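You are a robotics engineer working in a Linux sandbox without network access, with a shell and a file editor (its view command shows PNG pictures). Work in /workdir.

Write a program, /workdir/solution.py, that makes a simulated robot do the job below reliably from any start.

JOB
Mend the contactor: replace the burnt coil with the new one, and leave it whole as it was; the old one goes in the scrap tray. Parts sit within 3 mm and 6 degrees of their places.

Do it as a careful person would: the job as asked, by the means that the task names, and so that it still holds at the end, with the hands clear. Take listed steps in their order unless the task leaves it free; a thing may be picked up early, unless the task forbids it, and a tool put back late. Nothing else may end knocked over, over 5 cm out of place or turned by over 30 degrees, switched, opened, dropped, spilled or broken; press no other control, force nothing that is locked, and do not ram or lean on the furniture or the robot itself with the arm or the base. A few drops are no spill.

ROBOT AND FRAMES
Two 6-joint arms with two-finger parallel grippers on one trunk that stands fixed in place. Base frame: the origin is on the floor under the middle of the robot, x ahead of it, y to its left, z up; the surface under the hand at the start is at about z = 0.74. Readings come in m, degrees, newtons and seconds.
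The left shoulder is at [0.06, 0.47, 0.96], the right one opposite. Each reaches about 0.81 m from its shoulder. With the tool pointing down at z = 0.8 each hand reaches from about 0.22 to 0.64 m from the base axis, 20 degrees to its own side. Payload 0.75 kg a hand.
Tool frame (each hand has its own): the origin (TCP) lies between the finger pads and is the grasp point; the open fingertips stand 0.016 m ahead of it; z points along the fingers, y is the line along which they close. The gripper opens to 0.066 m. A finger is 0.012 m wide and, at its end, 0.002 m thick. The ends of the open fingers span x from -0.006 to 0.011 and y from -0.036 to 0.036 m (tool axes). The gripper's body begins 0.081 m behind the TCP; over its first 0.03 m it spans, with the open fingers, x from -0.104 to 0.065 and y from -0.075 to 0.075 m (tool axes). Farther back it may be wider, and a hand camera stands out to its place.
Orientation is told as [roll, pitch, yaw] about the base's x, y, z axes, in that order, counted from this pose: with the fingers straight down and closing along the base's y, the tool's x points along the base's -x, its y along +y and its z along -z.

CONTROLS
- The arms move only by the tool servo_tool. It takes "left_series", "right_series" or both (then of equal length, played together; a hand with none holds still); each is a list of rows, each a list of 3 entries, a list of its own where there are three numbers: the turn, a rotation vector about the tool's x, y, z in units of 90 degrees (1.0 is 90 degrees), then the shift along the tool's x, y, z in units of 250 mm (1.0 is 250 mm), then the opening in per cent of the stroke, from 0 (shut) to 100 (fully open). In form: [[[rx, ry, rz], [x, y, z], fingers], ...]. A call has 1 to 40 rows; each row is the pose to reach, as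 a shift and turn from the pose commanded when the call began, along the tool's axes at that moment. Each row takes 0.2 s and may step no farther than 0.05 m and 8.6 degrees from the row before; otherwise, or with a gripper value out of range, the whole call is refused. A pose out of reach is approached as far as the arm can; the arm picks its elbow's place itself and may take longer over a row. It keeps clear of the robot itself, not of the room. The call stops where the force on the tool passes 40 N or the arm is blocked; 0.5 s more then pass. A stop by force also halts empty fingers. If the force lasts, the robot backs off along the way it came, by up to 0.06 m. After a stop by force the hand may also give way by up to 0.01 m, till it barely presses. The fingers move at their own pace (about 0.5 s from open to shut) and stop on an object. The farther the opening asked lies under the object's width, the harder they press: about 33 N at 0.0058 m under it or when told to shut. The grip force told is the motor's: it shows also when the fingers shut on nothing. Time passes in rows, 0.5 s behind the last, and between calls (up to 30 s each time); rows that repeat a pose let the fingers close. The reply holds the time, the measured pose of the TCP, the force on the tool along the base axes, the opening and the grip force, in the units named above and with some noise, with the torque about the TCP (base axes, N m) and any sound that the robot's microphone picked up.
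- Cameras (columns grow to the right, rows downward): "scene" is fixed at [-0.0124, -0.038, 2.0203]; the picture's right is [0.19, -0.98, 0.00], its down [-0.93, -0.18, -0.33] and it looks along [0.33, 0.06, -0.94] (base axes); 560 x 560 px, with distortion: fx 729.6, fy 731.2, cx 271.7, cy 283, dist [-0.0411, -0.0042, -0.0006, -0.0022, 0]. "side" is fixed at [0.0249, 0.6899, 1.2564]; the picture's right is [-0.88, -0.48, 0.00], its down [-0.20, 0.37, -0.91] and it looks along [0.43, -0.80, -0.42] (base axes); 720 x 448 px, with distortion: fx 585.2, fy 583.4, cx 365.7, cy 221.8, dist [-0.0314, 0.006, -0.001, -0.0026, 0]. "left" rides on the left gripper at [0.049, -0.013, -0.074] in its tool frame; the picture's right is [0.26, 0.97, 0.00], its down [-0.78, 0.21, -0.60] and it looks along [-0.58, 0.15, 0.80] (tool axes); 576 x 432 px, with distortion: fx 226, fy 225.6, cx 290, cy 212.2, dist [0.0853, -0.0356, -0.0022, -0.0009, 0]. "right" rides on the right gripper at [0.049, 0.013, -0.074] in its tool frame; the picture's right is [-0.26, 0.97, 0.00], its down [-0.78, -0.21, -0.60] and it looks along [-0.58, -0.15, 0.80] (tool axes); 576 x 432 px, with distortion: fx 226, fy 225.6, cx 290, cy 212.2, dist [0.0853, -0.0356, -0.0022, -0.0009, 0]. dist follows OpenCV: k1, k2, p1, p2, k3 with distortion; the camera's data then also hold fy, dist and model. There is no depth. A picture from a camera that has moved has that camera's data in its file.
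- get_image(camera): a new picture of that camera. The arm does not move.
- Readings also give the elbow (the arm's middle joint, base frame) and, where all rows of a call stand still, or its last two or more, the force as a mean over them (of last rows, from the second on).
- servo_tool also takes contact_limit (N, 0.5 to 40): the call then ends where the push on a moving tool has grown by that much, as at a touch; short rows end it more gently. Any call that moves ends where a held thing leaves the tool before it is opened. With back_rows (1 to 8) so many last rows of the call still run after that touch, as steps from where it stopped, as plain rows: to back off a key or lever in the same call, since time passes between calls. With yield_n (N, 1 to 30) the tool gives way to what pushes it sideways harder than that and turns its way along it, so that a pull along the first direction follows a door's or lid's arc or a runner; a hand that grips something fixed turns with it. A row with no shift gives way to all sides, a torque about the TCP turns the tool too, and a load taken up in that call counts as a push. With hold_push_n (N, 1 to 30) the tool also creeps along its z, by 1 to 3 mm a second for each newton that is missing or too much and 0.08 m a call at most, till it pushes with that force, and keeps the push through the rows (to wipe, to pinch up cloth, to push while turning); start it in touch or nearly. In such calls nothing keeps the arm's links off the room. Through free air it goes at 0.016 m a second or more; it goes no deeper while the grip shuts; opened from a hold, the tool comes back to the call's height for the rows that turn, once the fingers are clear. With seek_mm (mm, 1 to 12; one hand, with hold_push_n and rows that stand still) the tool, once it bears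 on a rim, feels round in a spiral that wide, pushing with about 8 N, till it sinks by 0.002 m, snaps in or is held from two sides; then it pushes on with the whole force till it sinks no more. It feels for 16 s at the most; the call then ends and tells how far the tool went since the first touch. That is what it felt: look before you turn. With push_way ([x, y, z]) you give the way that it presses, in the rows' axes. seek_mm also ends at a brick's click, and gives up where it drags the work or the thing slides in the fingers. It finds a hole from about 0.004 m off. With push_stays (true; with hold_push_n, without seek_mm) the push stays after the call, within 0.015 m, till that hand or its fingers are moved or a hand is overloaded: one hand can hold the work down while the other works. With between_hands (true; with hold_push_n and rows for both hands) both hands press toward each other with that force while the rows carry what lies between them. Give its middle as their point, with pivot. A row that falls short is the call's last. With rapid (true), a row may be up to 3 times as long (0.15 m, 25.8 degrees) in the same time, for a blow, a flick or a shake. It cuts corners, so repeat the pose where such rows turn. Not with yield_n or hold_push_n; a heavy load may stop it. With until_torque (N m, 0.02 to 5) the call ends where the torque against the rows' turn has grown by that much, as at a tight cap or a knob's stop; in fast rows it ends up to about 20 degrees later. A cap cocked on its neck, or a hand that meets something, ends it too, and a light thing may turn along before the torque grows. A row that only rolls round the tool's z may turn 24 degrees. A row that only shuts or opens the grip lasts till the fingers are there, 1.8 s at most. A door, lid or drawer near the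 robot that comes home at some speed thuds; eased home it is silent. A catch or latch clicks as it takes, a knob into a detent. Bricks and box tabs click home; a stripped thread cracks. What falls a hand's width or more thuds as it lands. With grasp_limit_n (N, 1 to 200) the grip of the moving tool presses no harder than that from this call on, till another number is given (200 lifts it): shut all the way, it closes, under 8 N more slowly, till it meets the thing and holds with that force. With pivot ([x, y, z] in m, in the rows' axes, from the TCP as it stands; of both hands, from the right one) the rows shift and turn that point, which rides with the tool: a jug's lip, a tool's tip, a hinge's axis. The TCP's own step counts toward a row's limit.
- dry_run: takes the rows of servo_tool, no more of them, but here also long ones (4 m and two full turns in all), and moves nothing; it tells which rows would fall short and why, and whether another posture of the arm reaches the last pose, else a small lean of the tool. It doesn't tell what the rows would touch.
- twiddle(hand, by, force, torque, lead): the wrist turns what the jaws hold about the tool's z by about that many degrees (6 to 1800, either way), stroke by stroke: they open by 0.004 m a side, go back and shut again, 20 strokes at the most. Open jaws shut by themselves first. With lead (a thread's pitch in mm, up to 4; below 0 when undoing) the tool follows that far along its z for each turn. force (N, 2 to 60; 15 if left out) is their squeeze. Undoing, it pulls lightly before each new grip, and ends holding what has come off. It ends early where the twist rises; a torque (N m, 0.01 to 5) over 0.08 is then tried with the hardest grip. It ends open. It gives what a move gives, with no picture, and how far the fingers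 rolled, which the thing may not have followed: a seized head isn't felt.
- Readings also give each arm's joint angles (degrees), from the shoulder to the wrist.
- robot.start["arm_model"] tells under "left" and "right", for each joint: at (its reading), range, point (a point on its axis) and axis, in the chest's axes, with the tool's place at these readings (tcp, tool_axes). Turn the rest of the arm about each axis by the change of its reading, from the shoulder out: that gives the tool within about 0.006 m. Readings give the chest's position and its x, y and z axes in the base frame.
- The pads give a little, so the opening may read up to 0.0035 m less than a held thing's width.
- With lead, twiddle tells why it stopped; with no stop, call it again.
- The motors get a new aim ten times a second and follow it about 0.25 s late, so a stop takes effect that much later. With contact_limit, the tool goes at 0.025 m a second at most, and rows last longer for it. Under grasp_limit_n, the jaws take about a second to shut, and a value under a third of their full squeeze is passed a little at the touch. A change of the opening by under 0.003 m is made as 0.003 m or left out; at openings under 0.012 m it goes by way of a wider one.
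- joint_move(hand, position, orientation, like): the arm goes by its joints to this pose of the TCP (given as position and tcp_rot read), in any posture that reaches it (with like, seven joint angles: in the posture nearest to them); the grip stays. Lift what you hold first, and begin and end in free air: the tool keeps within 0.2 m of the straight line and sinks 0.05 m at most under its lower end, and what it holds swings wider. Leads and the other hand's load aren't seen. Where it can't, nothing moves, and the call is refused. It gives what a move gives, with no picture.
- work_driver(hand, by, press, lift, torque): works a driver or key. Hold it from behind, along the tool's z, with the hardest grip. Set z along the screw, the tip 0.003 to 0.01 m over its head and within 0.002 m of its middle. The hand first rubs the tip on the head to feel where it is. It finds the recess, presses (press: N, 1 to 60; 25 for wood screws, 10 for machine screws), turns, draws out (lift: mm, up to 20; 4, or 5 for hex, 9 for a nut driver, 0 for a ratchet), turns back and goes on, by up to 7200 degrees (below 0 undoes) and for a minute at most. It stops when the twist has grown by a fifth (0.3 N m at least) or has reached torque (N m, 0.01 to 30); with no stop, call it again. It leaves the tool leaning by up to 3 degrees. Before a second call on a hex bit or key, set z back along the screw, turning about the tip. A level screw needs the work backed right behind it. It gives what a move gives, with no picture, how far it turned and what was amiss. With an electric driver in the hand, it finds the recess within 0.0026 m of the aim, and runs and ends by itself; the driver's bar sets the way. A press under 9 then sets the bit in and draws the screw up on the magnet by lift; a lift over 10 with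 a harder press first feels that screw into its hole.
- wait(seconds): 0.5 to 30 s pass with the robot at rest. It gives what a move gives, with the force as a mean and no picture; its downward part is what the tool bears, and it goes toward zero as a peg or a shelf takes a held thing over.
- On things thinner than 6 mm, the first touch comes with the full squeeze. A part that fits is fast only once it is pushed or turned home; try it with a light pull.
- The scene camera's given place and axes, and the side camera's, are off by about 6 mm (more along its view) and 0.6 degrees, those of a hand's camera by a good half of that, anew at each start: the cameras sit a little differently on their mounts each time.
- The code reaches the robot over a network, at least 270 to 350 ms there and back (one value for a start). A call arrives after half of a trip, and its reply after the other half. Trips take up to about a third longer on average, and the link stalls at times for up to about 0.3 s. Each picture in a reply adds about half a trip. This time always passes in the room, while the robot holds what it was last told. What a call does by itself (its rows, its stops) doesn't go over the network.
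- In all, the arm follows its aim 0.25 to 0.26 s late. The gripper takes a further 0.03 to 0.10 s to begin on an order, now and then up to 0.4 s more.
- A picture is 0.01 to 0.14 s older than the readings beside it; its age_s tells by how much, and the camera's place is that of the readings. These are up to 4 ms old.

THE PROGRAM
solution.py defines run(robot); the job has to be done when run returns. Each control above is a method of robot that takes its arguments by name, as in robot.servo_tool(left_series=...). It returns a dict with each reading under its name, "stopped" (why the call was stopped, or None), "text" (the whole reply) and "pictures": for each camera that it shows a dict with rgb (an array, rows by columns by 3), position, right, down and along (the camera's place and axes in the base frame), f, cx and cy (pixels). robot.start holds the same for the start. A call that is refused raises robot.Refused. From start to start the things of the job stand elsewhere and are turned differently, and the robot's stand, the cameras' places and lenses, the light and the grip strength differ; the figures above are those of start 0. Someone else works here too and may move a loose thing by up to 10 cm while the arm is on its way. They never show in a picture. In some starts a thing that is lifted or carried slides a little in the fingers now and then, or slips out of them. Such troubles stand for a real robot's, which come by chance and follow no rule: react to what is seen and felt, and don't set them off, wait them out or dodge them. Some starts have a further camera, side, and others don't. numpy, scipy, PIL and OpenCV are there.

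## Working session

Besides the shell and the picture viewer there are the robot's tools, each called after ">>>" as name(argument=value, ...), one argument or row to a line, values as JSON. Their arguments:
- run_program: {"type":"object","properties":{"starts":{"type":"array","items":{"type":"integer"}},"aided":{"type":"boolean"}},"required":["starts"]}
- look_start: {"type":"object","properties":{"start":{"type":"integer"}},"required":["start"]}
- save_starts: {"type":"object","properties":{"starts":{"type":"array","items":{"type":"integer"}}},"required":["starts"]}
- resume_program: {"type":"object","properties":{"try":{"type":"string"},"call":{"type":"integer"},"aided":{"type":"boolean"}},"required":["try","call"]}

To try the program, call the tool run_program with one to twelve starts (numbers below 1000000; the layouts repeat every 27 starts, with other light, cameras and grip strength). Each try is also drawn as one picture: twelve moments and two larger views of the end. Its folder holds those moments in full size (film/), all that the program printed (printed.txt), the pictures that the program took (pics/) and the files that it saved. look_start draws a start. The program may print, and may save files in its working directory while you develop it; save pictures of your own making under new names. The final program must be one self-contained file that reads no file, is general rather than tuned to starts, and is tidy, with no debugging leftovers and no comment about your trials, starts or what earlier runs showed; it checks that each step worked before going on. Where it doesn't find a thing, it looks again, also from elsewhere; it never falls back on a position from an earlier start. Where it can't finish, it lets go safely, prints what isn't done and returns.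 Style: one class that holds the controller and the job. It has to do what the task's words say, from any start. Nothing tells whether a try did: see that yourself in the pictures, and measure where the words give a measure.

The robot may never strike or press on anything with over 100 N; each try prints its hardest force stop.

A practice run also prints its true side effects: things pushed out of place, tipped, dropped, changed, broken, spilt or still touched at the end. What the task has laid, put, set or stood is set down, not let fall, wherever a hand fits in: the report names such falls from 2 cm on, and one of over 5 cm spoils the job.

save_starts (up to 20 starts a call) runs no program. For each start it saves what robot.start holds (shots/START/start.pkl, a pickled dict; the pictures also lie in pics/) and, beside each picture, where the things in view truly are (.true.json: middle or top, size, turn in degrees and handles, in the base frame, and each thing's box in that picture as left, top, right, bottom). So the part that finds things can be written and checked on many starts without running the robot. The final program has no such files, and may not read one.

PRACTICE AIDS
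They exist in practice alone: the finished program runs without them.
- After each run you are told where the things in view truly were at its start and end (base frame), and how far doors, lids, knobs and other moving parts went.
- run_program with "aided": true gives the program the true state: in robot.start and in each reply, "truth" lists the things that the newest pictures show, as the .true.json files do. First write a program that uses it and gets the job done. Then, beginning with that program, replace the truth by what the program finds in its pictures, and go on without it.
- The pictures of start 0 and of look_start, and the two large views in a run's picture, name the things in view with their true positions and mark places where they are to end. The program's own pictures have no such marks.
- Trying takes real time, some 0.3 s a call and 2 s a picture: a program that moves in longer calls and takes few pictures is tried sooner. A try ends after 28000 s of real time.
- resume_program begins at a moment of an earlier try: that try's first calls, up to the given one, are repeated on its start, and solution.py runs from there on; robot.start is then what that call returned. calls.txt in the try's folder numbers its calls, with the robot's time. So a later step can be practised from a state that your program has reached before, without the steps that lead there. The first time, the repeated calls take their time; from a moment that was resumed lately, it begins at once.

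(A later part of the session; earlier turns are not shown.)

```bash
cd /workdir; sed -n 331,700p src/d_job.py
```

```text
        guesses = at @ COIL_LIKES[:2 if "coil" in name else 1]
        found = fit(view, [{name: guess} for guess in guesses], self.others(name), twists, 30)
        if not found or found.score < GOOD_FIT:
            self.lose(name, "is not where it was expected")
        seen, up = found.poses[name], UP @ guesses[found.index][:3, :3]
        levelling = about(self.tool(arm)[:3, 3], np.cross(seen[:3, :3] @ up, UP))
        gap = middle_of(name, at) - middle_of(name, levelling @ seen)
        correction = shift(gap if arm.fixed_at is None and norm(gap) < 35 * MM else gap * UP) @ levelling
        self.refix(arm, view, correction)
        self.things[name] = correction @ seen
        self.see_terminals(view, name)

    def see_grip(self, arm, view, margin=0.0):
        """Measure how the held part sits; a change has to fit better by the margin. False if unseen."""
        name, tool, others = arm.holds, self.tool(arm), self.others(arm.holds)
        at, pads = self.held(arm), tool @ shift(10 * MM * UP)
        same, near = spread(pads, [0.1] * 3, [0.1] * 3), spread(pads, (0.6, 0.8, 0.6), (1.5, 0.8, 1.5))
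        slid = spread(pads, (0.8, 6, 0.8), (5, 0.8, 5))
        fits = [fit(view, [{name: at}], others, twists, tries)
                for twists, tries in ((same, 1), (near, 12), (slid, 40))]
        found = best_of(fits, (0, margin, margin + 0.08), FAIR_FIT)
        if found:
            arm.grip = inverse(tool) @ found.poses[name]
            return True
        swings = about(pads[:3, 3], np.outer(np.arange(15, 360, 15) * DEG, tool[:3, 1])) @ at
        found = fit(view, [{name: swing} for swing in swings], others, slid, 6)
        if found and found.score > GOOD_FIT:
            arm.grip = inverse(tool) @ found.poses[name]
            raise RuntimeError(f"the {name} has swung round in the fingers")
        return False

    def fit_in_seat(self, view, name):
        twists = spread(self.seat_of(name), (0.1, 0.1, 0.6), (0.7, 0.7, 0.3))
        return fit(view, [{name: self.seat_of(name)}], self.others(name), twists, 6)

    def see_seated(self, arm, name):
        """Measure where a part lies that was put into the contactor, trusting that it sank home."""
        view, at = self.hand_view(arm), self.things[name]
        self.see_base(arm, view, without=name)
        free = fit(view, [{name: at}], self.others(name), spread(at, (4, 3, 1.5), (1.5, 1.5, 4)), 40)
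        trust = 0.35 if name == "armature" else 0.22
        found = best_of([self.fit_in_seat(view, name), free], (0, trust), GOOD_FIT)
        if not found:
            self.lose(name, "can't be made out in the contactor")
        self.things[name] = found.poses[name]
        self.see_terminals(view, name)

    def see(self, arm, name):
        view = self.hand_view(arm)
        if not self.is_seated(name):
            self.see_loose(arm, view, name)
            return
        self.see_base(arm, view)
        if name == "burnt coil":
            self.see_label(view)

    def search(self, view, name, doubt=np.zeros((0, 6)), faces=1):
        """Look all over a view for a thing on the mat or in the tray; its fits, the best first."""
        others, rests, fits = self.others(name), rests_of(name)[:faces, :24 // BODIES[name].symmetry], []
        colours = colour_map(view)
        places = sightings(view, colours, name, others, 3)
        if faces > 1 and "tray" in others:
            places.append(others["tray"][:3, 3] + TRAY_FLOOR * UP)
        for place in places:
            guesses = [{name: at} for at in shift(place) @ rests.reshape(-1, 4, 4)]
            if name == "base":
                for guess in guesses:
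                    guess["cover"] = raised(guess[name], BODIES["cover"].seat)
            ray = place - view.camera[:3, 3]
            parallax = np.append(np.zeros(3), 0.5 * BODIES[name].half[2] * (ray / ray[2] - UP))
            twists = np.vstack([doubt, parallax, spread(shift(place), (0.1, 0.1, 5), (9, 9, 0.5))])
            found = fit(view, guesses, others, twists, 1)
            if found and wears_its_colours(view, colours, name, found.poses):
                guess = guesses[found.index][name]
                found = fit(view, [found.poses], others, twists / 2, 20) or found
                slid = (middle_of(name, found.poses[name]) - middle_of(name, guess)) * (1 - UP)
                spin = rotvec_of(found.poses[name] @ inverse(guess)) * UP
                found.at = shift(slid) @ about(place, spin) @ guess
                fits.append(found)
        return sorted(fits, key=lambda found: -found.evidence)

    def hover(self, place, height=0.0):
        """Bring the nearer hand over a place at that height. Gives its view and the doubt about it."""
        arm = self.arms[int(place[1] < 0)]
        way = place[:2] - arm.shoulder[:2]
        lean = np.arctan2(max(norm(way) - 0.45, 0), 0.32)
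        self.make_way(arm)
        self.travel(arm, shift([*place[:2], TABLE + height]) @ turn("z", np.arctan2(way[1], way[0]))
                    @ turn("y", np.pi - lean) @ shift((arm.lengths[2] - 0.32 / np.cos(lean)) * UP))
        view = self.hand_view(arm)
        if "base" in self.things:
            with suppress(RuntimeError):
                self.see_base(arm, view)
        return view, self.doubt(arm)

    def look_on_table(self, place, name):
        """Look for a thing round a place. Gives a score, lower off the bare table, and the pose."""
        faces = dict(base=1, tray=1, cover=6, carrier=6).get(name, 5)  # the rest look alike upside down
        view, doubt = self.hover(place)
        for found in self.search(view, name, doubt, faces):
            clutter = look_up(self.backdrop, middle_of(name, found.at)) - self.backdrop.min()
            if found.score - 10 * clutter > GOOD_FIT and found.size > LEAST_SIZE:
                return found.score - 10 * clutter, found.at
        return 0, None

    def fit_perched(self, view, doubt, place, name):
        """Fit a part in any of the ways in which it may have come to rest on or against other things."""
        ground, others = self.ground(0), self.others(name)
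        dice = np.random.default_rng(int(self.reading["time"]))
        perches = perches_of(name, self.seat_of(name), (20, 25, 25, 40), ground, dice)
        for spot in sightings(view, colour_map(view), name, self.others(name, "tray"), 3):
            if norm((spot - place)[:2]) < 0.12:
                perches += perches_of(name, shift(spot), (10, 10, 180, 55), ground, dice)
        twists = np.vstack([doubt, spread(shift(place), (4, 4, 4), (4, 4, 3))])
        found = fit(view, [{name: at} for at in perches], others, twists, 1)
        for _ in range(2 if found else 0):
            twists = spread(shift(middle_of(name, found.poses[name])), [10] * 3, [4] * 3)
            found = fit(view, [found.poses], others, twists, 300) or found
        return found

    def look_aslant(self, place, name):
        """Look round a place for a part in, on or against other things. Gives a score and the pose."""
        view, doubt = self.hover(place, 50 * MM)
        colours, ground, seen = colour_map(view), self.ground(6 * MM), [(0, None)]
        seated, perched = self.fit_in_seat(view, name), self.fit_perched(view, doubt, place, name)
        for found, bonus in ((seated, 0.12), (perched, 0)):  # a fit in the seat is seldom a chance match
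            if found and found.size > LEAST_SIZE and wears_its_colours(view, colours, name, found.poses):
                seen.append((found.score + bonus, found.poses[name]))
        score, at = max(seen, key=itemgetter(0))
        if score > SURE_FIT and look_up(ground, apply(at, BODIES[name].points)).max() < TABLE + MM:
            return self.look_on_table(middle_of(name, at), name)  # with nothing to lean on, it lies flat
        return score, at

    def find(self, name):
        """Look for a thing at hints, then all over, asking less of its best fit with each look."""
        last, best = self.lost.get(name), (0, None)
        hints = [middle_of(name, found.at) for found in self.search(self.scene_view(), name)]
        hints[1:1] = [] if last is None else [middle_of(name, last)]
        looks = [(self.look_on_table, place) for place in hints + SWEEP]
        if last is not None and name != "tray":
            looks.insert(len(hints), (self.look_aslant, middle_of(name, last)))
            looks.insert(0 if self.is_over_base(name, last, 30 * MM) else len(hints) + 1,
                         (self.look_aslant, middle_of(name, self.seat_of(name))))
        for count, (look, place) in enumerate(looks):
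            score, at = best = max(best, look(place, name), key=itemgetter(0))
            if score > max(FINE_FIT - 0.04 * count, GOOD_FIT if name == "tray" else SURE_FIT):
                self.things[name] = nearest_like(name, at, at if last is None else last)
                return
        raise RuntimeError(f"the {name} was not found")

    def map_table(self, view):
        """Map the mat round the contactor, and allow for whatever may rise beyond the bare table."""
        base, regions = self.things["base"][:3, 3], cv2.connectedComponents(mat_in(view, self.things))[1]
        self.mat = regions == look_up(regions, base)
        bare = cv2.morphologyEx(on_map(view, colour_map(view) == "beige"), cv2.MORPH_OPEN, disc(8))
        bare = cv2.morphologyEx(bare | self.mat, cv2.MORPH_CLOSE, disc(8)) > 0
        beyond = ~in_sight(view, project(view, MAP_POINTS))
        for arm in self.arms:  # past the picture's edge, trust the hands' cameras, less their error
            first = view_of(self.robot.start["pictures"][arm.side])
            self.mat |= beyond & (distance_from(mat_in(first, {}) == 0) > 30 * MM)
        clutter = np.minimum(2 * distance_from(bare | self.mat), 15 * MM)
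        rise = np.maximum(hidden_heights(bare, view.camera[:3, 3], base[0]), clutter)
        rise[MAP_POINTS[..., 0] < TRUNK_REACH] = TRUNK_HEIGHT
        self.backdrop = (TABLE + rise).astype(np.float32)

    def survey(self):
        """Calibrate the hands' cameras, find the things and map the table."""
        for arm in self.arms:
            self.calibrate(arm, self.robot.start["pictures"][arm.side])
        view = self.scene_view()
        for name in ("base", "tray", "new coil"):
            fits = self.search(view, name)
            if fits and fits[0].score > GOOD_FIT:
                self.things[name] = fits[0].at
            else:
                self.find(name)
            if name == "base":
                self.things.update({part: self.seat_of(part) for part, _ in STEPS[:4]})
        self.map_table(view)
        return True

    # ------------------------------------------------------------ planning

    def seat_of(self, name):
        return raised(self.things["base"], BODIES[name].seat)

    def is_seated(self, name):
        distance, angle = misfit(name, self.things[name], self.seat_of(name))
        return name != "base" and distance < 3.2 * MM and angle < 4 * DEG

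    def is_over_base(self, name, at, margin=0.0):
        offset = apply(inverse(self.things["base"]), middle_of(name, at)[None])[0]
        return (np.abs(offset) < BODIES["base"].half + margin)[:2].all()

    def is_at(self, name, where):
        """Whether a part was last seen in its seat, aside or in the tray."""
        if where == "seat":
            return self.is_seated(name) and name not in self.lost and (name != "cover" or self.latched)
        if where == "aside":
            return not self.is_over_base(name, self.things[name])
        spot = apply(inverse(self.things["tray"]) @ self.things[name], hull_of(name))
        return np.abs(spot[:, :2]).max() < 53 * MM and spot[:, 2].min() < TRAY_FLOOR + 4 * MM

    def free_spots(self, name, rests):
        """Poses for a part on the free mat, with a cost for those that are cramped or far off."""
        taken = ~self.mat | (self.ground(6 * MM, name) > TABLE + MM)
        for missing in self.lost.keys() - self.things.keys():
            taken |= norm((MAP_POINTS - self.lost[missing][:3, 3])[..., :2]) < 0.09
        room = distance_from(taken)
        places = MAP_POINTS[::10, ::10][room[::10, ::10] > 30 * MM]
        spots = (shift(places)[:, None] @ rests.reshape(-1, 4, 4)).reshape(-1, 4, 4)
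        gap = look_up(room, apply(spots, BODIES[name].points[::12])).min(1)
        way = norm(spots[:, :2, 3] - self.things["base"][:2, 3])
        cost = (np.maximum(55 * MM - gap, 0) / (20 * MM)) ** 2 + 3 * way
        return spots[gap > 18 * MM], cost[gap > 18 * MM]

    def goals(self, name, where):
        """Poses in which a part may end up, with their costs."""
        if where == "aside":
            axes = pose(rotvec_of(self.things["base"]))
            spots, costs = self.free_spots(name, axes @ turn("z", [0, np.pi / 2]))
            costs += 5 * np.abs(spots[:, :, 0] @ axes[:, 1])  # crosswise only where room is short
            far = np.min([norm(spots[:, :2, 3] - arm.shoulder[:2]) for arm in self.arms], 0) - 0.44
            central = 0.14 - np.abs(spots[:, 1, 3])  # the middle is kept free for handing parts over
            return spots, costs + 15 * np.maximum(far, 0) + 10 * np.maximum(central, 0)
        if where == "tray":
            poses = raised(self.things["tray"], TRAY_FLOOR) @ rests_of(name).reshape(-1, 4, 4)
            return poses, 4.0 * (poses[:, 2, 2] < 0.5)
        return self.seat_of(name)[None], np.zeros(1)

    def efforts(self, arm, name, places, grasps):
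        """The cost of each grasp (columns) on the part at each place (rows); infinite if it fails."""
        if len(places) > 250:
            return np.vstack([self.efforts(arm, name, half, grasps) for half in np.array_split(places, 2)])
        tools = places[:, None] @ grasps
        span = norm(tools[..., :3, 3] - arm.offset - arm.lengths[2] * tools[..., :3, 2] - arm.shoulder)
        lean = np.arccos(np.clip(-tools[..., 2, 2], -1, 1))
        able = (span < 0.57) & (span > 0.27) & (lean < 56 * DEG) & (np.abs(tools[..., 2, 1]) < 0.4)
        costs, tools, span, lean = np.full(able.shape, np.inf), tools[able], span[able], lean[able]
        if able.any():
            _, shoulder, _, _, wrist, roll = self.joints(arm, tools).T / DEG
            limited = (shoulder > -13) | (wrist > 116) | (wrist < 20) | (np.abs(roll) > 160)
            snug = (width_in(name, grasps) + SLACK)[np.nonzero(able)[1]]
            blocked, grazing, cramped, tight = (
                clearance(self.ground(margin * MM, name), tools, hand_points(*fingers)) < 0.5 * MM
                for margin, *fingers in ((0, snug, 0), (0, snug), (6, snug), (14, STROKE)))
            stretch = np.maximum(span - 0.51, 0) / 0.025
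            strain = (lean / (25 * DEG)) ** 2 + stretch ** 3 + (roll / 180) ** 2
            costs[able] = np.where(limited | blocked, np.inf, strain + 30 * grazing + 3 * cramped + tight)
        return costs

    def refuge(self, arm):
        """A pose on the mat for the held part, upright if may be, and not where it just went wrong."""
        self.mat &= norm((MAP_POINTS - self.held(arm)[:3, 3])[..., :2]) > 10 * MM
        for fall in (6 * MM, 15 * MM):  # the fingertips may meet the mat before the part does
            for rests in rests_of(arm.holds):
                spots, costs = self.free_spots(arm.holds, rests)
                costs += self.efforts(arm, arm.holds, raised(spots, fall), inverse(arm.grip)[None])[:, 0]
                if np.isfinite(costs).any():
                    return spots[costs.argmin()]
        raise RuntimeError(f"there is no room to set down the {arm.holds}")

    def plan(self, name, where):
        """The next move of a part toward its place: the arm, the grasp, the goal and its kind.

        Where no one grasp serves well at both ends, the part stops on the mat and is taken anew. A
        fallen part may have to stand on end before that, and even first be turned as it lies.
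        """
        def efforts(places, grasps):
            return np.array([self.efforts(arm, name, places, grasps) for arm in self.arms])

        start, grasps, rests = self.things[name][None], grasps_of(name, where == "seat"), rests_of(name)
        grasps = grasps[np.minimum((start @ grasps)[:, 2, 2], grasps[:, 2, 2]) < -0.5]
        takes = grasps @ CANTS[:, None]
        picks = np.array([efforts(start, some) + cost for some, cost in zip(takes, (0, 15, 15))])
        cants, picks = picks.argmin(0), picks.min(0)
        ends, end_costs = self.goals(name, where)
        drops = efforts(ends, grasps) + end_costs[:, None]
        if where == "seat":
            drops += 12 * (grasps[:, 2, 2] > -np.cos(32 * DEG))
        costs = picks + drops
        for stands, bearable in ((rests[0], 7), (rests[1:3], np.inf), (rests[3:], np.inf)):
            if costs.min(initial=np.inf) < bearable:
                break
            spots, spot_costs = self.free_spots(name, stands)
            keep = np.argsort(spot_costs + 20 * np.abs(spots[:, 1, 3]))[:1500]
            stops = efforts(spots[keep], grasps)
            onward = (stops + drops.min(1, initial=np.inf)[:, None]).min((0, 2)) + spot_costs[keep] + 3
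            drops = stops + onward[:, None]
            if (picks + drops).min(initial=np.inf) < costs.min(initial=np.inf):
                costs, ends, where = picks + drops, spots[keep], "aside"
        if not np.isfinite(costs).any():
            self.lose(name, "can't be taken as it lies")
        side, end, grasp = np.unravel_index(costs.argmin(), costs.shape)
        return self.arms[side], takes[cants[side, 0, grasp], grasp], ends[end], where

    # ------------------------------------------------------------ handling

    def approach(self, arm, name, grasp):
        """Bring the open fingers just over a part, looking at it on the way."""
        planned = self.things[name]
        self.travel(arm, raised(planned @ grasp @ shift(-30 * MM * UP), 30 * MM))
        for look in range(4):
            self.see(arm, name)
            distance, angle = misfit(name, self.things[name], planned)
            if distance > 20 * MM or angle > 12 * DEG:
                raise RuntimeError(f"the {name} does not lie as was thought")
            at = self.things[name]
            goal, way = at @ grasp, way_out(at, grasp)
            gap = (self.tool(arm) - goal)[:3, 3]
            if look and norm(gap - gap[2] * way) < 4 * MM:
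                break
            depth = apply(at, hull_of(name))[:, 2].max() - apply(goal, hand_points(STROKE))[:, 2].min()
            self.settle(arm, raised(goal, depth + 7 * MM, way), 3)

    def feel_for_mat(self, arm, name, goal):
        """Fix the tool's height by touch, beside a part too slim to show how far away it is."""
        if self.descend(arm, raised(goal, -25 * MM), 5 * MM):
            self.relax(arm)
            height = clearance(self.ground(0, name), self.tool(arm), hand_points(self.width(arm)))
            arm.offset = arm.offset - min(height, 8 * MM) * UP
        self.glide(arm, raised(goal, 4 * MM))

    def pick(self, arm, name, grasp):
        """Take hold of a part, and check by the fingers' width that it is held."""
        self.approach(arm, name, grasp)
        goal, way = self.things[name] @ grasp, way_out(self.things[name], grasp)
        if clearance(self.ground(14 * MM, name), goal, hand_points(STROKE)) < 0:
            self.set_fingers(arm, width_in(name, grasp) + SLACK)
        if name == "armature" and name in self.lost and not self.is_over_base(name, self.things[name]):
            self.feel_for_mat(arm, name, goal)
        if self.descend(arm, raised(goal, 1.5 * MM, way), 6 * MM, way) or self.settle(arm, goal, 1.5, 4):
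            height = (self.tool(arm) - goal)[2, 3]
            if height > 6 * MM:
                self.lose(name, "does not let the fingers down beside it")
            self.relax(arm)
            self.glide(arm, raised(goal, height + 2 * MM, way))
        self.set_fingers(arm, 0)
        if abs(self.width(arm) - width_in(name, grasp) + MM) > 3 * MM:
            self.lose(name, "is not between the fingers")
        arm.holds, arm.grip = name, squared(name, inverse(self.tool(arm)) @ self.things.pop(name))
        self.lost.pop(name, None)
        self.latched &= name != "cover"

    def release(self, arm):
        """Let go of a part that rests on something, and rise to where the camera sees it."""
        self.relax(arm)
        self.things[arm.holds], arm.holds = self.held(arm), None
        self.set_fingers(arm, self.width(arm) + SLACK)
        self.glide(arm, raised(self.tool(arm), 38 * MM))
        self.set_fingers(arm, STROKE)

    def set_down(self, arm, goal, in_tray=False):
        """Lower the held part until the mat or the tray bears it, let go and look at it."""
        name = arm.holds
        self.travel(arm, goal @ inverse(arm.grip))
        view = self.hand_view(arm)
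        self.see_grip(arm, view)
        if in_tray:
            before = self.things["tray"]
            self.see_loose(arm, view, "tray")
            goal = self.things["tray"] @ inverse(before) @ goal
        tool = goal @ inverse(arm.grip)
        self.settle(arm, raised(tool, 8 * MM), 4)
        if not self.descend(arm, raised(tool, -24 * MM), 4 * MM):
            raise RuntimeError(f"nothing bears the {name}")
        self.release(arm)
        arm.offset = arm.offset + (middle_of(name, goal) - middle_of(name, self.things[name])) * UP
        self.things[name] = goal
        self.see_loose(arm, self.hand_view(arm), name)
```

```bash
cd /workdir; sed -n 700,860p src/d_job.py; cat dev/hook.py; cat dev/build.sh; cat dev/ed.py; cat dev/st.py; cat dev/rec.py
```

```text
        self.see_loose(arm, self.hand_view(arm), name)

    def abandon(self, arm):
        """Lay the held part on whatever is beneath it."""
        name, tool = arm.holds, self.tool(arm)
        self.descend(arm, raised(tool, TABLE - 20 * MM - tool[2, 3]), 6 * MM)
        self.release(arm)
        self.lose(name, "had to be let go")

    def line_up(self, arm, seat):
        """Look and correct until the shoulder alone lowers the held part into its guides."""
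        name, shape = arm.holds, BODIES[arm.holds]
        foot, rim = hull_of(name)[::2], raised(seat, shape.rim - shape.seat)
        for look in range(5):
            view = self.hand_view(arm)
            if not self.see_grip(arm, view, 0.1 if name == "armature" else 0):
                raise RuntimeError(f"the {name} can't be made out in the hand")
            self.see_base(arm, view)
            gap = (self.held(arm) - rim)[2, 3]
            miss = apply(inverse(rim) @ self.swung(arm, self.tool(arm), -gap) @ arm.grip, foot) - foot
            aligned = np.abs(miss[:, :2]).max() < (0.6 + 0.25 * look) * MM and np.ptp(miss[:, 2]) < 3 * MM
            if aligned and gap < 9 * MM:
                break
            over = self.swung(arm, rim @ inverse(arm.grip), gap if 3 * MM < gap < 7 * MM else 5 * MM)
            self.settle(arm, over, 1.2 if gap < 10 * MM else 2, tries=4)
        entered = self.swung(arm, self.tool(arm), (rim - self.held(arm))[2, 3] - 4 * MM)
        self.follow(arm, [self.joints(arm, entered)], free=False)

    def sink(self, arm, seat):
        """Lower the held part, circling under light pressure where it lands on a rim; True if home."""
        shape, tool = BODIES[arm.holds], seat @ inverse(arm.grip)
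        circle = turn("z", np.arange(12) * np.pi / 6)[:, :3, 0]
        height = (self.tool(arm) - tool)[2, 3]
        landed = height > shape.rim - shape.seat - 2.5 * MM
        for radius, leeway in np.array([(1.5, 3), (1.8, 4), (2.4, 4), (2.7, 4)]) * MM:
            if landed:
                self.relax(arm)
                ring = shift(radius * circle) @ raised(tool, height - 4.5 * MM)
                self.follow(arm, self.joints(arm, ring), free=False)
            self.descend(arm, raised(tool, -8 * MM), 4.5 * MM)
            height = (self.tool(arm) - tool)[2, 3]
            landed = height > leeway
            if not landed:
                return True
        return False

    def insert(self, arm, seat):
        """Put the held part into its seat, let go and look at it."""
        name, shape = arm.holds, BODIES[arm.holds]
        self.glide(arm, raised(self.tool(arm), 20 * MM))
        self.see_grip(arm, self.hand_view(arm))
        self.travel(arm, seat @ inverse(arm.grip))
        for _ in range(3):
            self.line_up(arm, seat)
            if self.sink(arm, seat):
                self.release(arm)
                self.see_seated(arm, name)
                return
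            self.relax(arm)
            self.glide(arm, raised(seat @ inverse(arm.grip), shape.rim - shape.seat + 12 * MM), 6 * MM)
        raise RuntimeError(f"the {name} does not go in")

    def press_home(self, arm):
        """Push on the middle of the cover with shut fingers until it is heard to snap in."""
        over = self.tool(arm)
        top = apply(self.things["cover"], 2 * BODIES["cover"].middle[None])
        touching = shift((top - apply(over, FINGERTIP[None]))[0]) @ over
        self.set_fingers(arm, 0)
        self.settle(arm, raised(touching, 7 * MM), 4)
        for depth in np.arange(3, 46, 3) * MM:
            if not self.latched and self.push(arm) < 31:
                strayed = (self.tool(arm) - touching)[:3, 3] * (1 - UP)
                self.glide(arm, shift(-depth * UP - strayed) @ touching, 4 * MM, free=False)
        self.relax(arm)
        self.glide(arm, over)
        self.set_fingers(arm, STROKE)
        if not self.latched:
            raise RuntimeError("the cover does not snap in")

    # ------------------------------------------------------------ the whole

    def advance(self, name, where):
        """Make the next move that takes a part toward its place; True once it is seen to be there."""
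        for thing in (name, "tray") if where == "tray" else (name,):
            if thing not in self.things:
                self.find(thing)
        if self.is_at(name, where):
            return True
        arm, grasp, goal, where = self.plan(name, where)
        self.make_way(arm)
        self.pick(arm, name, grasp)
        if where == "seat":
            self.insert(arm, goal)
            if name == "cover" and self.is_seated(name):
                self.press_home(arm)
        else:
            self.set_down(arm, goal, in_tray=where == "tray")
        return False

    def recover(self):
        """Get the hands empty and clear after a step that went wrong."""
        for arm in self.arms:
            if arm.parked:
                continue
            self.relax(arm)
            if not arm.holds:
                self.set_fingers(arm, self.width(arm) + SLACK)
            if self.tool(arm)[2, 3] < TABLE + 0.12:
                self.glide(arm, raised(self.tool(arm), 30 * MM))
            self.reckon_aim(arm)
            if arm.holds and self.mishaps > 4:
                self.abandon(arm)
            elif arm.holds:
                with suppress(RuntimeError):
                    self.see_grip(arm, self.hand_view(arm))
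                self.set_down(arm, self.refuge(arm))
            self.set_fingers(arm, STROKE)
        self.mishaps = 0

    def withdraw(self):
        for arm in self.arms:
            self.park(arm)
        return True

    def persist(self, step, *arguments):
        """Repeat a step until it reports success, clearing up after each mishap; False if in vain."""
        deadline = self.reading["time"] + PATIENCE
        for _ in range(12):
            try:
                if self.mishaps:
                    self.recover()
                if self.reading["time"] > deadline:
                    break
                if step(*arguments):
                    return True
            except Exception as trouble:  # whatever it is, the hands must end empty and clear
                print(f"Trouble: {trouble}.")
                self.mishaps += 1
        return False

    def mend(self):
        """Take the steps in turn; a part that is out of the contactor does not hold up the rest."""
        undone = list(STEPS)
        for name, where in STEPS if self.persist(self.survey) else ():
            if self.persist(self.advance, name, where):
                undone.remove((name, where))
            elif where == "seat" or self.is_over_base(name, {**self.lost, **self.others()}[name]):
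                break
        self.persist(self.withdraw)
        if undone:
            print("Not done:", ", ".join(f"{name} to {where}" for name, where in undone))


def run(robot):
    Mender(robot).mend()


# ================================================================= development hooks
import pickle, time, traceback, sys
np.set_printoptions(suppress=True, precision=2, linewidth=200)
VERBOSE = 1
_fit = fit
_state = dict(n=0, robot=None)
def _t(): return _state['m'].reading['time']
def fit(view, guesses, fixed, twists, tries):
    f = _fit(view, guesses, fixed, twists, tries)
    _state['fits'].append(dict(pic=_state['n'] - 1, camera=view.camera.copy(), guesses=guesses, fixed=fixed, twists=twists, tries=tries, free=np.packbits(view.free), found=f and dict(poses=f.poses, score=f.score)))
    if f:
        n = list(f.poses)[0]; g = guesses[f.index][n]
        print(f'   fit p{_state["n"]-1} {list(f.poses)} s={f.score:.2f} n={f.size:.0f} u={f.surprise:.1f} d={(middle_of(n, f.poses[n]) - middle_of(n, g)) * 1000} r={rotvec_of(f.correction) / DEG}')
    else: print('   fit none', list(guesses[0]))
    return f
class Proxy:
    def __init__(s, robot): s.r = robot; s.start = robot.start; s.Refused = robot.Refused; s.log = []
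    def __getattr__(s, name):
        def call(**kw):
            o = getattr(s.r, name)(**kw)
            if name == 'get_image':
                _state['n'] += 1
                q = dict(o); q['pictures'] = {k: dict(p, rgb=None) for k, p in o['pictures'].items()}
                s.log.append((name, kw, q))
                if 'truth' in o: s.truth = o['truth']
            else: s.log.append((name, kw, o))
            return o
        return call
import zlib, base64
def snap(m, what, *a):
    _state['states'][len(m.robot.log)] = (what, a and a[0], zlib.compress(pickle.dumps(dict(arms=[vars(x) for x in m.arms], args=a, rest={k: v for k, v in vars(m).items() if k not in ('robot', 'arms', 'reading')}))))
class Dev(Mender):
    def advance(s, *a): snap(s, 'advance', *a); return Mender.advance(s, *a)
    def insert(s, arm, *a): snap(s, 'insert', arm.holds, arm.side, *a); return Mender.insert(s, arm, *a)
    def recover(s, *a): snap(s, 'recover'); return Mender.recover(s, *a)
    def follow(s, arm, path, free=True):
        q0 = arm.angles; f0 = arm.trim.copy(); l0 = arm.aim - q0; by = sys._getframe(1).f_code.co_name
        try: Mender.follow(s, arm, path, free)
        finally:
            q1 = arm.angles; qg = path[-1]; e = (s.tool(arm) - s.tool(arm, qg))[:3, 3] * 1000
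            _state['moves'].append(dict(side=arm.side, q0=q0, q1=q1, qg=qg, f0=f0, l0=l0, l1=arm.aim - q1, free=free, n=len(path), e=e, F=s.reading[arm.side + '_wrist_force'], by=by, t=_t()))
            if VERBOSE > 1: print(f'     mv t={_t():.0f} {by} n={len(path)} z={(s.tool(arm)[2,3]-TABLE)*1000:.1f} e={e} want={(qg-q0)/DEG} miss={(q1-qg)/DEG} F={s.reading[arm.side+"_wrist_force"]}')
    def command(s, arm, aims):
        try: Mender.command(s, arm, aims)
        finally:
            if s.reading.get('heard') or s.reading['stopped']: print(f'  t={_t():.0f} call {len(s.robot.log)} HEARD {s.reading.get("heard")} STOP {s.reading["stopped"]} F={s.reading[arm.side+"_wrist_force"]} w={s.width(arm)*1000:.1f}')
    def see_grip(s, arm, view, *a):
        g = arm.grip; ok = Mender.see_grip(s, arm, view, *a); d = (arm.grip - g)[:3, 3] * 1000; r = rotvec_of(arm.grip @ inverse(g)) / DEG
        if norm(d) > 1.5 or norm(r) > 1.5: print(f'  t={_t():.0f} p{_state["n"]-1} grip moved {d} {r}')
        if not ok: print('  UNSEEN grip')
        return ok
    def persist(s, step, *a):
        def traced(*b):
            try: return step(*b)
            except (RuntimeError, s.robot.Refused): raise
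            except Exception: print('CRASH', traceback.format_exc()); raise
        return Mender.persist(s, traced, *a)
    def calibrate(s, arm, picture):
        Mender.calibrate(s, arm, picture)
        if VERBOSE > 1: print('   mount', arm.side, round(arm.mount_score, 2), arm.mount[:3, 3] * 1000)
    def plan(s, name, where):
        r = Mender.plan(s, name, where)
        arm, g, goal, via = r; a, b = s.things[name] @ g, goal @ g
        d = lambda t: f'{t[:3,3]*1000} lean {np.arcsin(t[2,0])/-DEG:.0f} span {norm(t[:3,3]-arm.lengths[2]*t[:3,2]-arm.shoulder):.3f} roll {s.joints(arm,t)[5]/DEG:.0f}'
        print(f't={_t():.0f} call {len(s.robot.log)} p{_state["n"]} PLAN {name}->{where} {arm.side} via={via} up={s.things[name][2,:3].round(1)}>{goal[2,:3].round()} from {d(a)} to {d(b)}')
        return r
    def search(s, view, name, *a):
        r = Mender.search(s, view, name, *a)
        print(f'  t={_t():.0f} p{_state["n"]-1} SEARCH {name}', *[f'{f.score:.2f}/{f.size:.0f} {middle_of(name, f.at)[:2]*1000} up={f.at[2,:3].round()};' for f in r]); return r
    def look_aslant(s, place, name):
        r = Mender.look_aslant(s, place, name); print(f'  t={_t():.0f} p{_state["n"]-1} PERCH {name} {place*1000} {r[0]:.2f}'); return r
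    def set_fingers(s, arm, o):
        Mender.set_fingers(s, arm, o)
        if o == 0: print(f'  t={_t():.0f} grip {s.width(arm)*1000:.1f} F={s.reading[arm.side+"_wrist_force"]} skew={rotvec_of(arm.skew)/DEG} off={arm.offset*1000} bias={arm.bias/DEG}')
    def line_up(s, arm, seat, *a):
        Mender.line_up(s, arm, seat, *a); m = inverse(seat) @ s.tool(arm) @ arm.grip
        print(f'  t={_t():.0f} p{_state["n"]-1} entered {m[:3,3]*1000} {rotvec_of(m)/DEG}')
    def descend(s, arm, goal, *a):
        r = Mender.descend(s, arm, goal, *a)
        print(f'  t={_t():.0f} descend touch={r} e={(s.tool(arm)-goal)[:3,3]*1000} F={s.reading[arm.side+"_wrist_force"]}')
        return r
    def sink(s, arm, seat):
        r = Mender.sink(s, arm, seat); m = inverse(seat) @ s.tool(arm) @ arm.grip
        print(f'  t={_t():.0f} sunk {r} {m[:3,3]*1000} {rotvec_of(m)/DEG}'); return r
    def see_seated(s, arm, name, *a, **k):
        Mender.see_seated(s, arm, name, *a, **k); m = inverse(s.seat_of(name)) @ s.things[name]
        print(f'  t={_t():.0f} SEATED? {name} {m[:3,3]*1000} {rotvec_of(m)/DEG}')
def run(robot):
    p = Proxy(robot); _state.update(n=0, fits=[], moves=[], states={}); m = _state['m'] = _state.get('cls', Dev)(p)
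    import io, contextlib; buf = io.StringIO()
    with contextlib.redirect_stdout(buf):
        try: m.mend()
        except Exception: print('CRASH', traceback.format_exc())
        print('END t', _t(), 'calls', len(p.log), 'pics', _state['n'], 'cpu', round(time.process_time()))
    if type(robot).__name__ != 'Offline': open('log.txt', 'w').write(buf.getvalue())
    print('\n'.join([l[:90] for l in buf.getvalue().split('\n') if l.startswith(('Trouble', 'Not done', 'END', 'CRASH')) or 'snap' in l][-7:]))
    if type(robot).__name__ != 'Offline': pickle.dump(dict(start=robot.start, log=p.log, fits=_state['fits'], moves=_state['moves'], states=_state['states']), open('record.pkl', 'wb'))

def resumed(robot, blob):
    p = Proxy(robot); _state.update(n=0, fits=[], moves=[], states={}); d = pickle.loads(zlib.decompress(base64.b64decode(blob)))
    m = _state['m'] = Dev.__new__(Dev); vars(m).update(d['rest']); m.robot, m.reading = p, robot.start
    m.arms = [SimpleNamespace(**x) for x in d['arms']]
    return m, d['args']
def finish(m):
    print('END t', _t(), 'calls', len(m.robot.log), 'pics', _state['n'], 'cpu', round(time.process_time()))
    pickle.dump(dict(start=m.robot.start, log=m.robot.log, fits=_state['fits'], moves=_state['moves'], states=_state['states']), open('record.pkl', 'wb'))
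#!/bin/bash
cd /workdir; cat src/a_geometry.py src/b_vision.py src/c_hand.py src/d_job.py > core.py
if [ "$1" = final ]; then cp core.py solution.py; else cat core.py dev/hook.py | sed "s/^VERBOSE = 1/VERBOSE = ${1:-1}/" > solution.py; fi
python3 -m py_compile solution.py && wc -l core.py
class Ed:
    def __init__(s,p): s.p='/workdir/'+p; s.s=open(s.p).read()
    def __enter__(s): return s
    def __exit__(s,t,*a):
        if t is None: open(s.p,'w').write(s.s)
    def rep(s,a,b,n=1):
        assert s.s.count(a)==n or n==0 and a in s.s,(a,s.s.count(a))
        s.s=s.s.replace(a,b)
    def between(s,a,b,new):
        i=s.s.index(a);j=s.s.index(b,i);s.s=s.s[:i]+new+s.s[j:]
exec(open('/workdir/dev/rec.py').read())
import zlib
def state(run,call=None,k=0):
    R=Rec(run); call=[c for c,v in R.states.items() if v[0]=='advance'][k] if call is None else call
    S=pickle.loads(zlib.decompress(R.states[call][2]))
    m=Mender.__new__(Mender); vars(m).update(S['rest']); m.arms=[SimpleNamespace(**a) for a in S['arms']]
    m.reading=R.log[call-1][2] if call else R.start
    return R,m,S['args']
import sys,pickle,glob,time,json
exec(open('/workdir/core.py').read())
sys.path.insert(0,'/workdir/dev')
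from mont import mont
np.set_printoptions(suppress=True,precision=2,linewidth=170)
class Rec:
    def __init__(s,run):
        s.dir=glob.glob(f'/workdir/runs/{run}')[0]; d=pickle.load(open(s.dir+'/record.pkl','rb')); s.__dict__.update(d)
        s.calls=[i for i,c in enumerate(s.log) if c[0]=='get_image']
    def picture(s,n):
        i=s.calls[n]; cam,p=list(s.log[i][2]['pictures'].items())[0]
        if p.get('rgb') is not None: return dict(p,rgb=cv2.imdecode(p['rgb'],1))
        fs=sorted(f for f in glob.glob(s.dir+'/pics/*.png') if not f.split('/')[-1].startswith('000_'))
        fs.sort(key=lambda f:int(f.split('/')[-1].split('_')[0]))
        return dict(p,rgb=cv2.imread(fs[n])[...,::-1].copy())
    def view(s,f):
        v=view_of(s.picture(f['pic']),f['camera'].copy()); v.free=np.unpackbits(f['free'])[:v.free.size].reshape(v.free.shape); return v
    def fits_of(s,n): return [f for f in s.fits if f['pic']==n]
def drawfit(view,moving,fixed,im=None,s=2,col=(0,255,255)):
    if im is None:
        im=cv2.resize((np.clip((view.tone**2-8)/255,0,1)**.7*255).astype(np.uint8)[...,::-1],None,fx=s,fy=s,interpolation=cv2.INTER_CUBIC)
    e=outline(view,moving,fixed)
    off=np.arange(-1,1.1,.25)
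    r=response(view.sharp,e,e.pixels[:,None]+off[:,None]*e.normals[:,None]).max(1) if len(e.pixels) else []
    for u,c,k in zip(e.pixels,e.crease,r): cv2.circle(im,tuple(np.round(((u+.5)*s-.5)*16).astype(int).tolist()),14,(255,0,255) if k<.2 else (255,255,0) if c else col,-1,cv2.LINE_AA,4)
    return im,e
def crop(view,moving,fixed,size=540,pad=14):
    e=outline(view,moving,fixed); lo,hi=e.pixels.min(0)-pad,e.pixels.max(0)+pad; c=(lo+hi)/2; h=(hi-lo).max()/2
    s=max(2,int(size/2/h)+1); im,_=drawfit(view,moving,fixed,s=s)
    return cv2.resize(cv2.getRectSubPix(im,(int(2*h*s),)*2,tuple(((c+.5)*s).tolist())),(size,size),interpolation=cv2.INTER_AREA)
```

```bash
cd /workdir; cat dev/w6.py; cat dev/w7.py; cat dev/moved.py; cat dev/resume.py; cat dev/t15.py; ls runs | tail -40
```

```text
exec(open('/workdir/dev/st.py').read())
import os
def fresh(run):
    R=Rec(run); m=Mender(SimpleNamespace(start=R.start)); v=view_of(R.picture(0))
    m.scene_view=lambda: v; m.calibrate=lambda *a: None; m.survey(); return R,m
def dry(m):
    out=[]
    for name,where in STEPS:
        for hop in range(4):
            n=len(m.goals(name,where)[0])
            try: arm,g,goal,via=m.plan(name,where)
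            except RuntimeError as e: return out+[f'FAIL {e}']
            m.things[name]=goal; out.append(f'{name[:3]}:{arm.side[0]}'+(f'({n}){(goal[:2,3]*100).round().astype(int)}' if via=='aside' else ''))
            if via==where: break
    return out
if __name__=='__main__':
  for d in sorted(x for g in sys.argv[1:] for x in glob.glob('runs/'+g)):
    if not os.path.exists(d+'/record.pkl'): continue
    try: R,m=fresh(d.split('/')[1])
    except Exception as e: print(d,'skip',repr(e)[:50]); continue
    n=len(m.goals('cover','aside')[0])
    print(d,n,' '.join(dry(m)) if n<62 else '',flush=True)
exec(open('/workdir/dev/rec.py').read())
import os, collections
out=collections.defaultdict(list); first=[]
for d in sorted(glob.glob('runs/03[0-9]_*')+glob.glob('runs/04[01279]_*')):
    if not os.path.exists(d+'/record.pkl'): continue
    R=Rec(d.split('/')[1]); seen=set()
    for f in R.fits:
        g=f['guesses'][0]
        if not f['found'] or f['pic']<1: continue
        side=R.log[R.calls[f['pic']]][1]['camera']
        if side=='scene': continue
        w=[c for c in R.log[:R.calls[f['pic']]] if c[0]!='get_image']
        if not w: continue
        w=w[-1][2][side+'_grip_width']
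        if 'base' in g and f['tries']==24:
            out['base',w>.06,len(g)].append((f['found']['score'],d[5:],f['pic']))
            if side not in seen and 'cover' in g: first.append(np.r_[(f['found']['poses']['base']-g['base'])[:3,3]*1000,f['found']['score']])
        elif f['tries']==30: out[list(g)[0],abs(list(g.values())[0][2,2])>.9,0].append((f['found']['score'],d[5:],f['pic']))
        seen.add(side)
for k,v in sorted(out.items()):
    s=np.array([x[0] for x in v]); print(k,len(v),np.percentile(s,[0,1,5,25,50,100]),[f'{x[1][9:]}:{x[2]}={x[0]:.2f}' for x in sorted(v) if x[0]>.45][:6])
first=np.array(first); print(len(first),first.mean(0),first.std(0),np.abs(first).max(0),np.sort(first[:,3])[:8])
# has any printed sheet (leaflet, chart) moved between the first and last film frames?
import cv2,glob,sys,numpy as np
for r in sorted(sum([glob.glob('/workdir/runs/'+a) for a in sys.argv[1:]],[])):
    F=sorted(glob.glob(r+'/film/*.png'))
    if len(F)<2: continue
    a,b=(cv2.resize(cv2.imread(f,0)[:,120:520],None,fx=2,fy=2,interpolation=cv2.INTER_CUBIC) for f in (F[0],F[-1]))
    s=cv2.SIFT_create(); (ka,da),(kb,db)=(s.detectAndCompute(i,(cv2.blur(i,(25,25))>130).astype(np.uint8)) for i in (a,b))
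    M=[m for m,n in cv2.BFMatcher().knnMatch(da,db,k=2) if m.distance<.6*n.distance]
    p=np.array([ka[m.queryIdx].pt for m in M]);q=np.array([kb[m.trainIdx].pt for m in M]); d=np.linalg.norm(p-q,axis=1)/2
    k=(d>1.0)&(d<70)
    if k.sum()>=8:
        H,i=cv2.estimateAffine2D(p[k],q[k],ransacReprojThreshold=3); i=i.ravel()>0
        if i.sum()>=8 and np.ptp(p[k][i],axis=0).max()>90: print(r.split('/')[-1],'MOVED',i.sum(),'of',len(M),'px',d[k][i].min().round(1),d[k][i].max().round(1))
print('checked')
# usage: resume.py RUN CALL test.py [verbose]; without CALL lists the snapshots
import sys,pickle,base64,subprocess,zlib
d=pickle.load(open(f'/workdir/runs/{sys.argv[1]}/record.pkl','rb'))['states']
if len(sys.argv)<3: print({k:v[:2] for k,v in d.items()});sys.exit()
subprocess.run(['/workdir/dev/build.sh',(sys.argv+['1'])[4]])
call=int(sys.argv[2]); blob=d[call][2]; S=pickle.loads(zlib.decompress(blob))
if 'bias' not in S['arms'][0]:
    exec(open('/workdir/dev/j0.py').read())
    R=Rec(sys.argv[1]); F=[x for x in fixes(R,.55)[1] if R.calls[x.pic]<call]
    for a in S['arms']:
        arm=SimpleNamespace(**a); m=Mender.__new__(Mender); arm.bias=np.zeros(6)
        def true(q,skew,off):
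            r=tool_for(arm,q); t=skew@r; t[:3,3]=r[:3,3]+off; return q,t
        arm.fixes=[true(*f) for f in arm.fixes]; arm.bearings=[(x.q,x.true) for x in F if x.arm.side==arm.side]
        if arm.fixed_at is not None:
            now=true(arm.fixed_at,arm.skew,arm.offset); arm.bias=joint_biases(arm); m.adopt_fix(arm,*now)
        a.update(vars(arm)); print(arm.side,arm.bias/DEG,rotvec_of(arm.skew)/DEG,arm.offset*1000)
    blob=zlib.compress(pickle.dumps(S))
open('/workdir/solution.py','a').write(f'\nBLOB={base64.b64encode(blob)!r}\n'+open(sys.argv[3]).read())

def run(robot):
    import io, contextlib
    global STEPS
    m, a = resumed(robot, BLOB); buf = io.StringIO()
    STEPS = STEPS[STEPS.index(a):]; Dev.survey = lambda s: True
    with contextlib.redirect_stdout(buf):
        try: m.mend()
        except Exception: print('CRASH', traceback.format_exc())
        finish(m)
    open('log.txt', 'w').write(buf.getvalue())
    print('\n'.join([l[:90] for l in buf.getvalue().split('\n') if l.startswith(('Trouble', 'Not done', 'END', 'CRASH')) or 'snap' in l][-7:]))
042_start153
042_start154
042_start155
042_start156
042_start157
042_start158
042_start159
042_start160
042_start161
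042_start162
042_start163
043_start157
044_start160
045_start154
046_start160
047_start164
047_start165
047_start166
047_start167
047_start168
047_start169
047_start170
047_start171
047_start172
047_start173
047_start174
047_start175
048_start174
049_start165
049_start176
049_start177
049_start178
049_start179
049_start180
049_start181
049_start182
049_start183
049_start184
049_start185
049_start186
```

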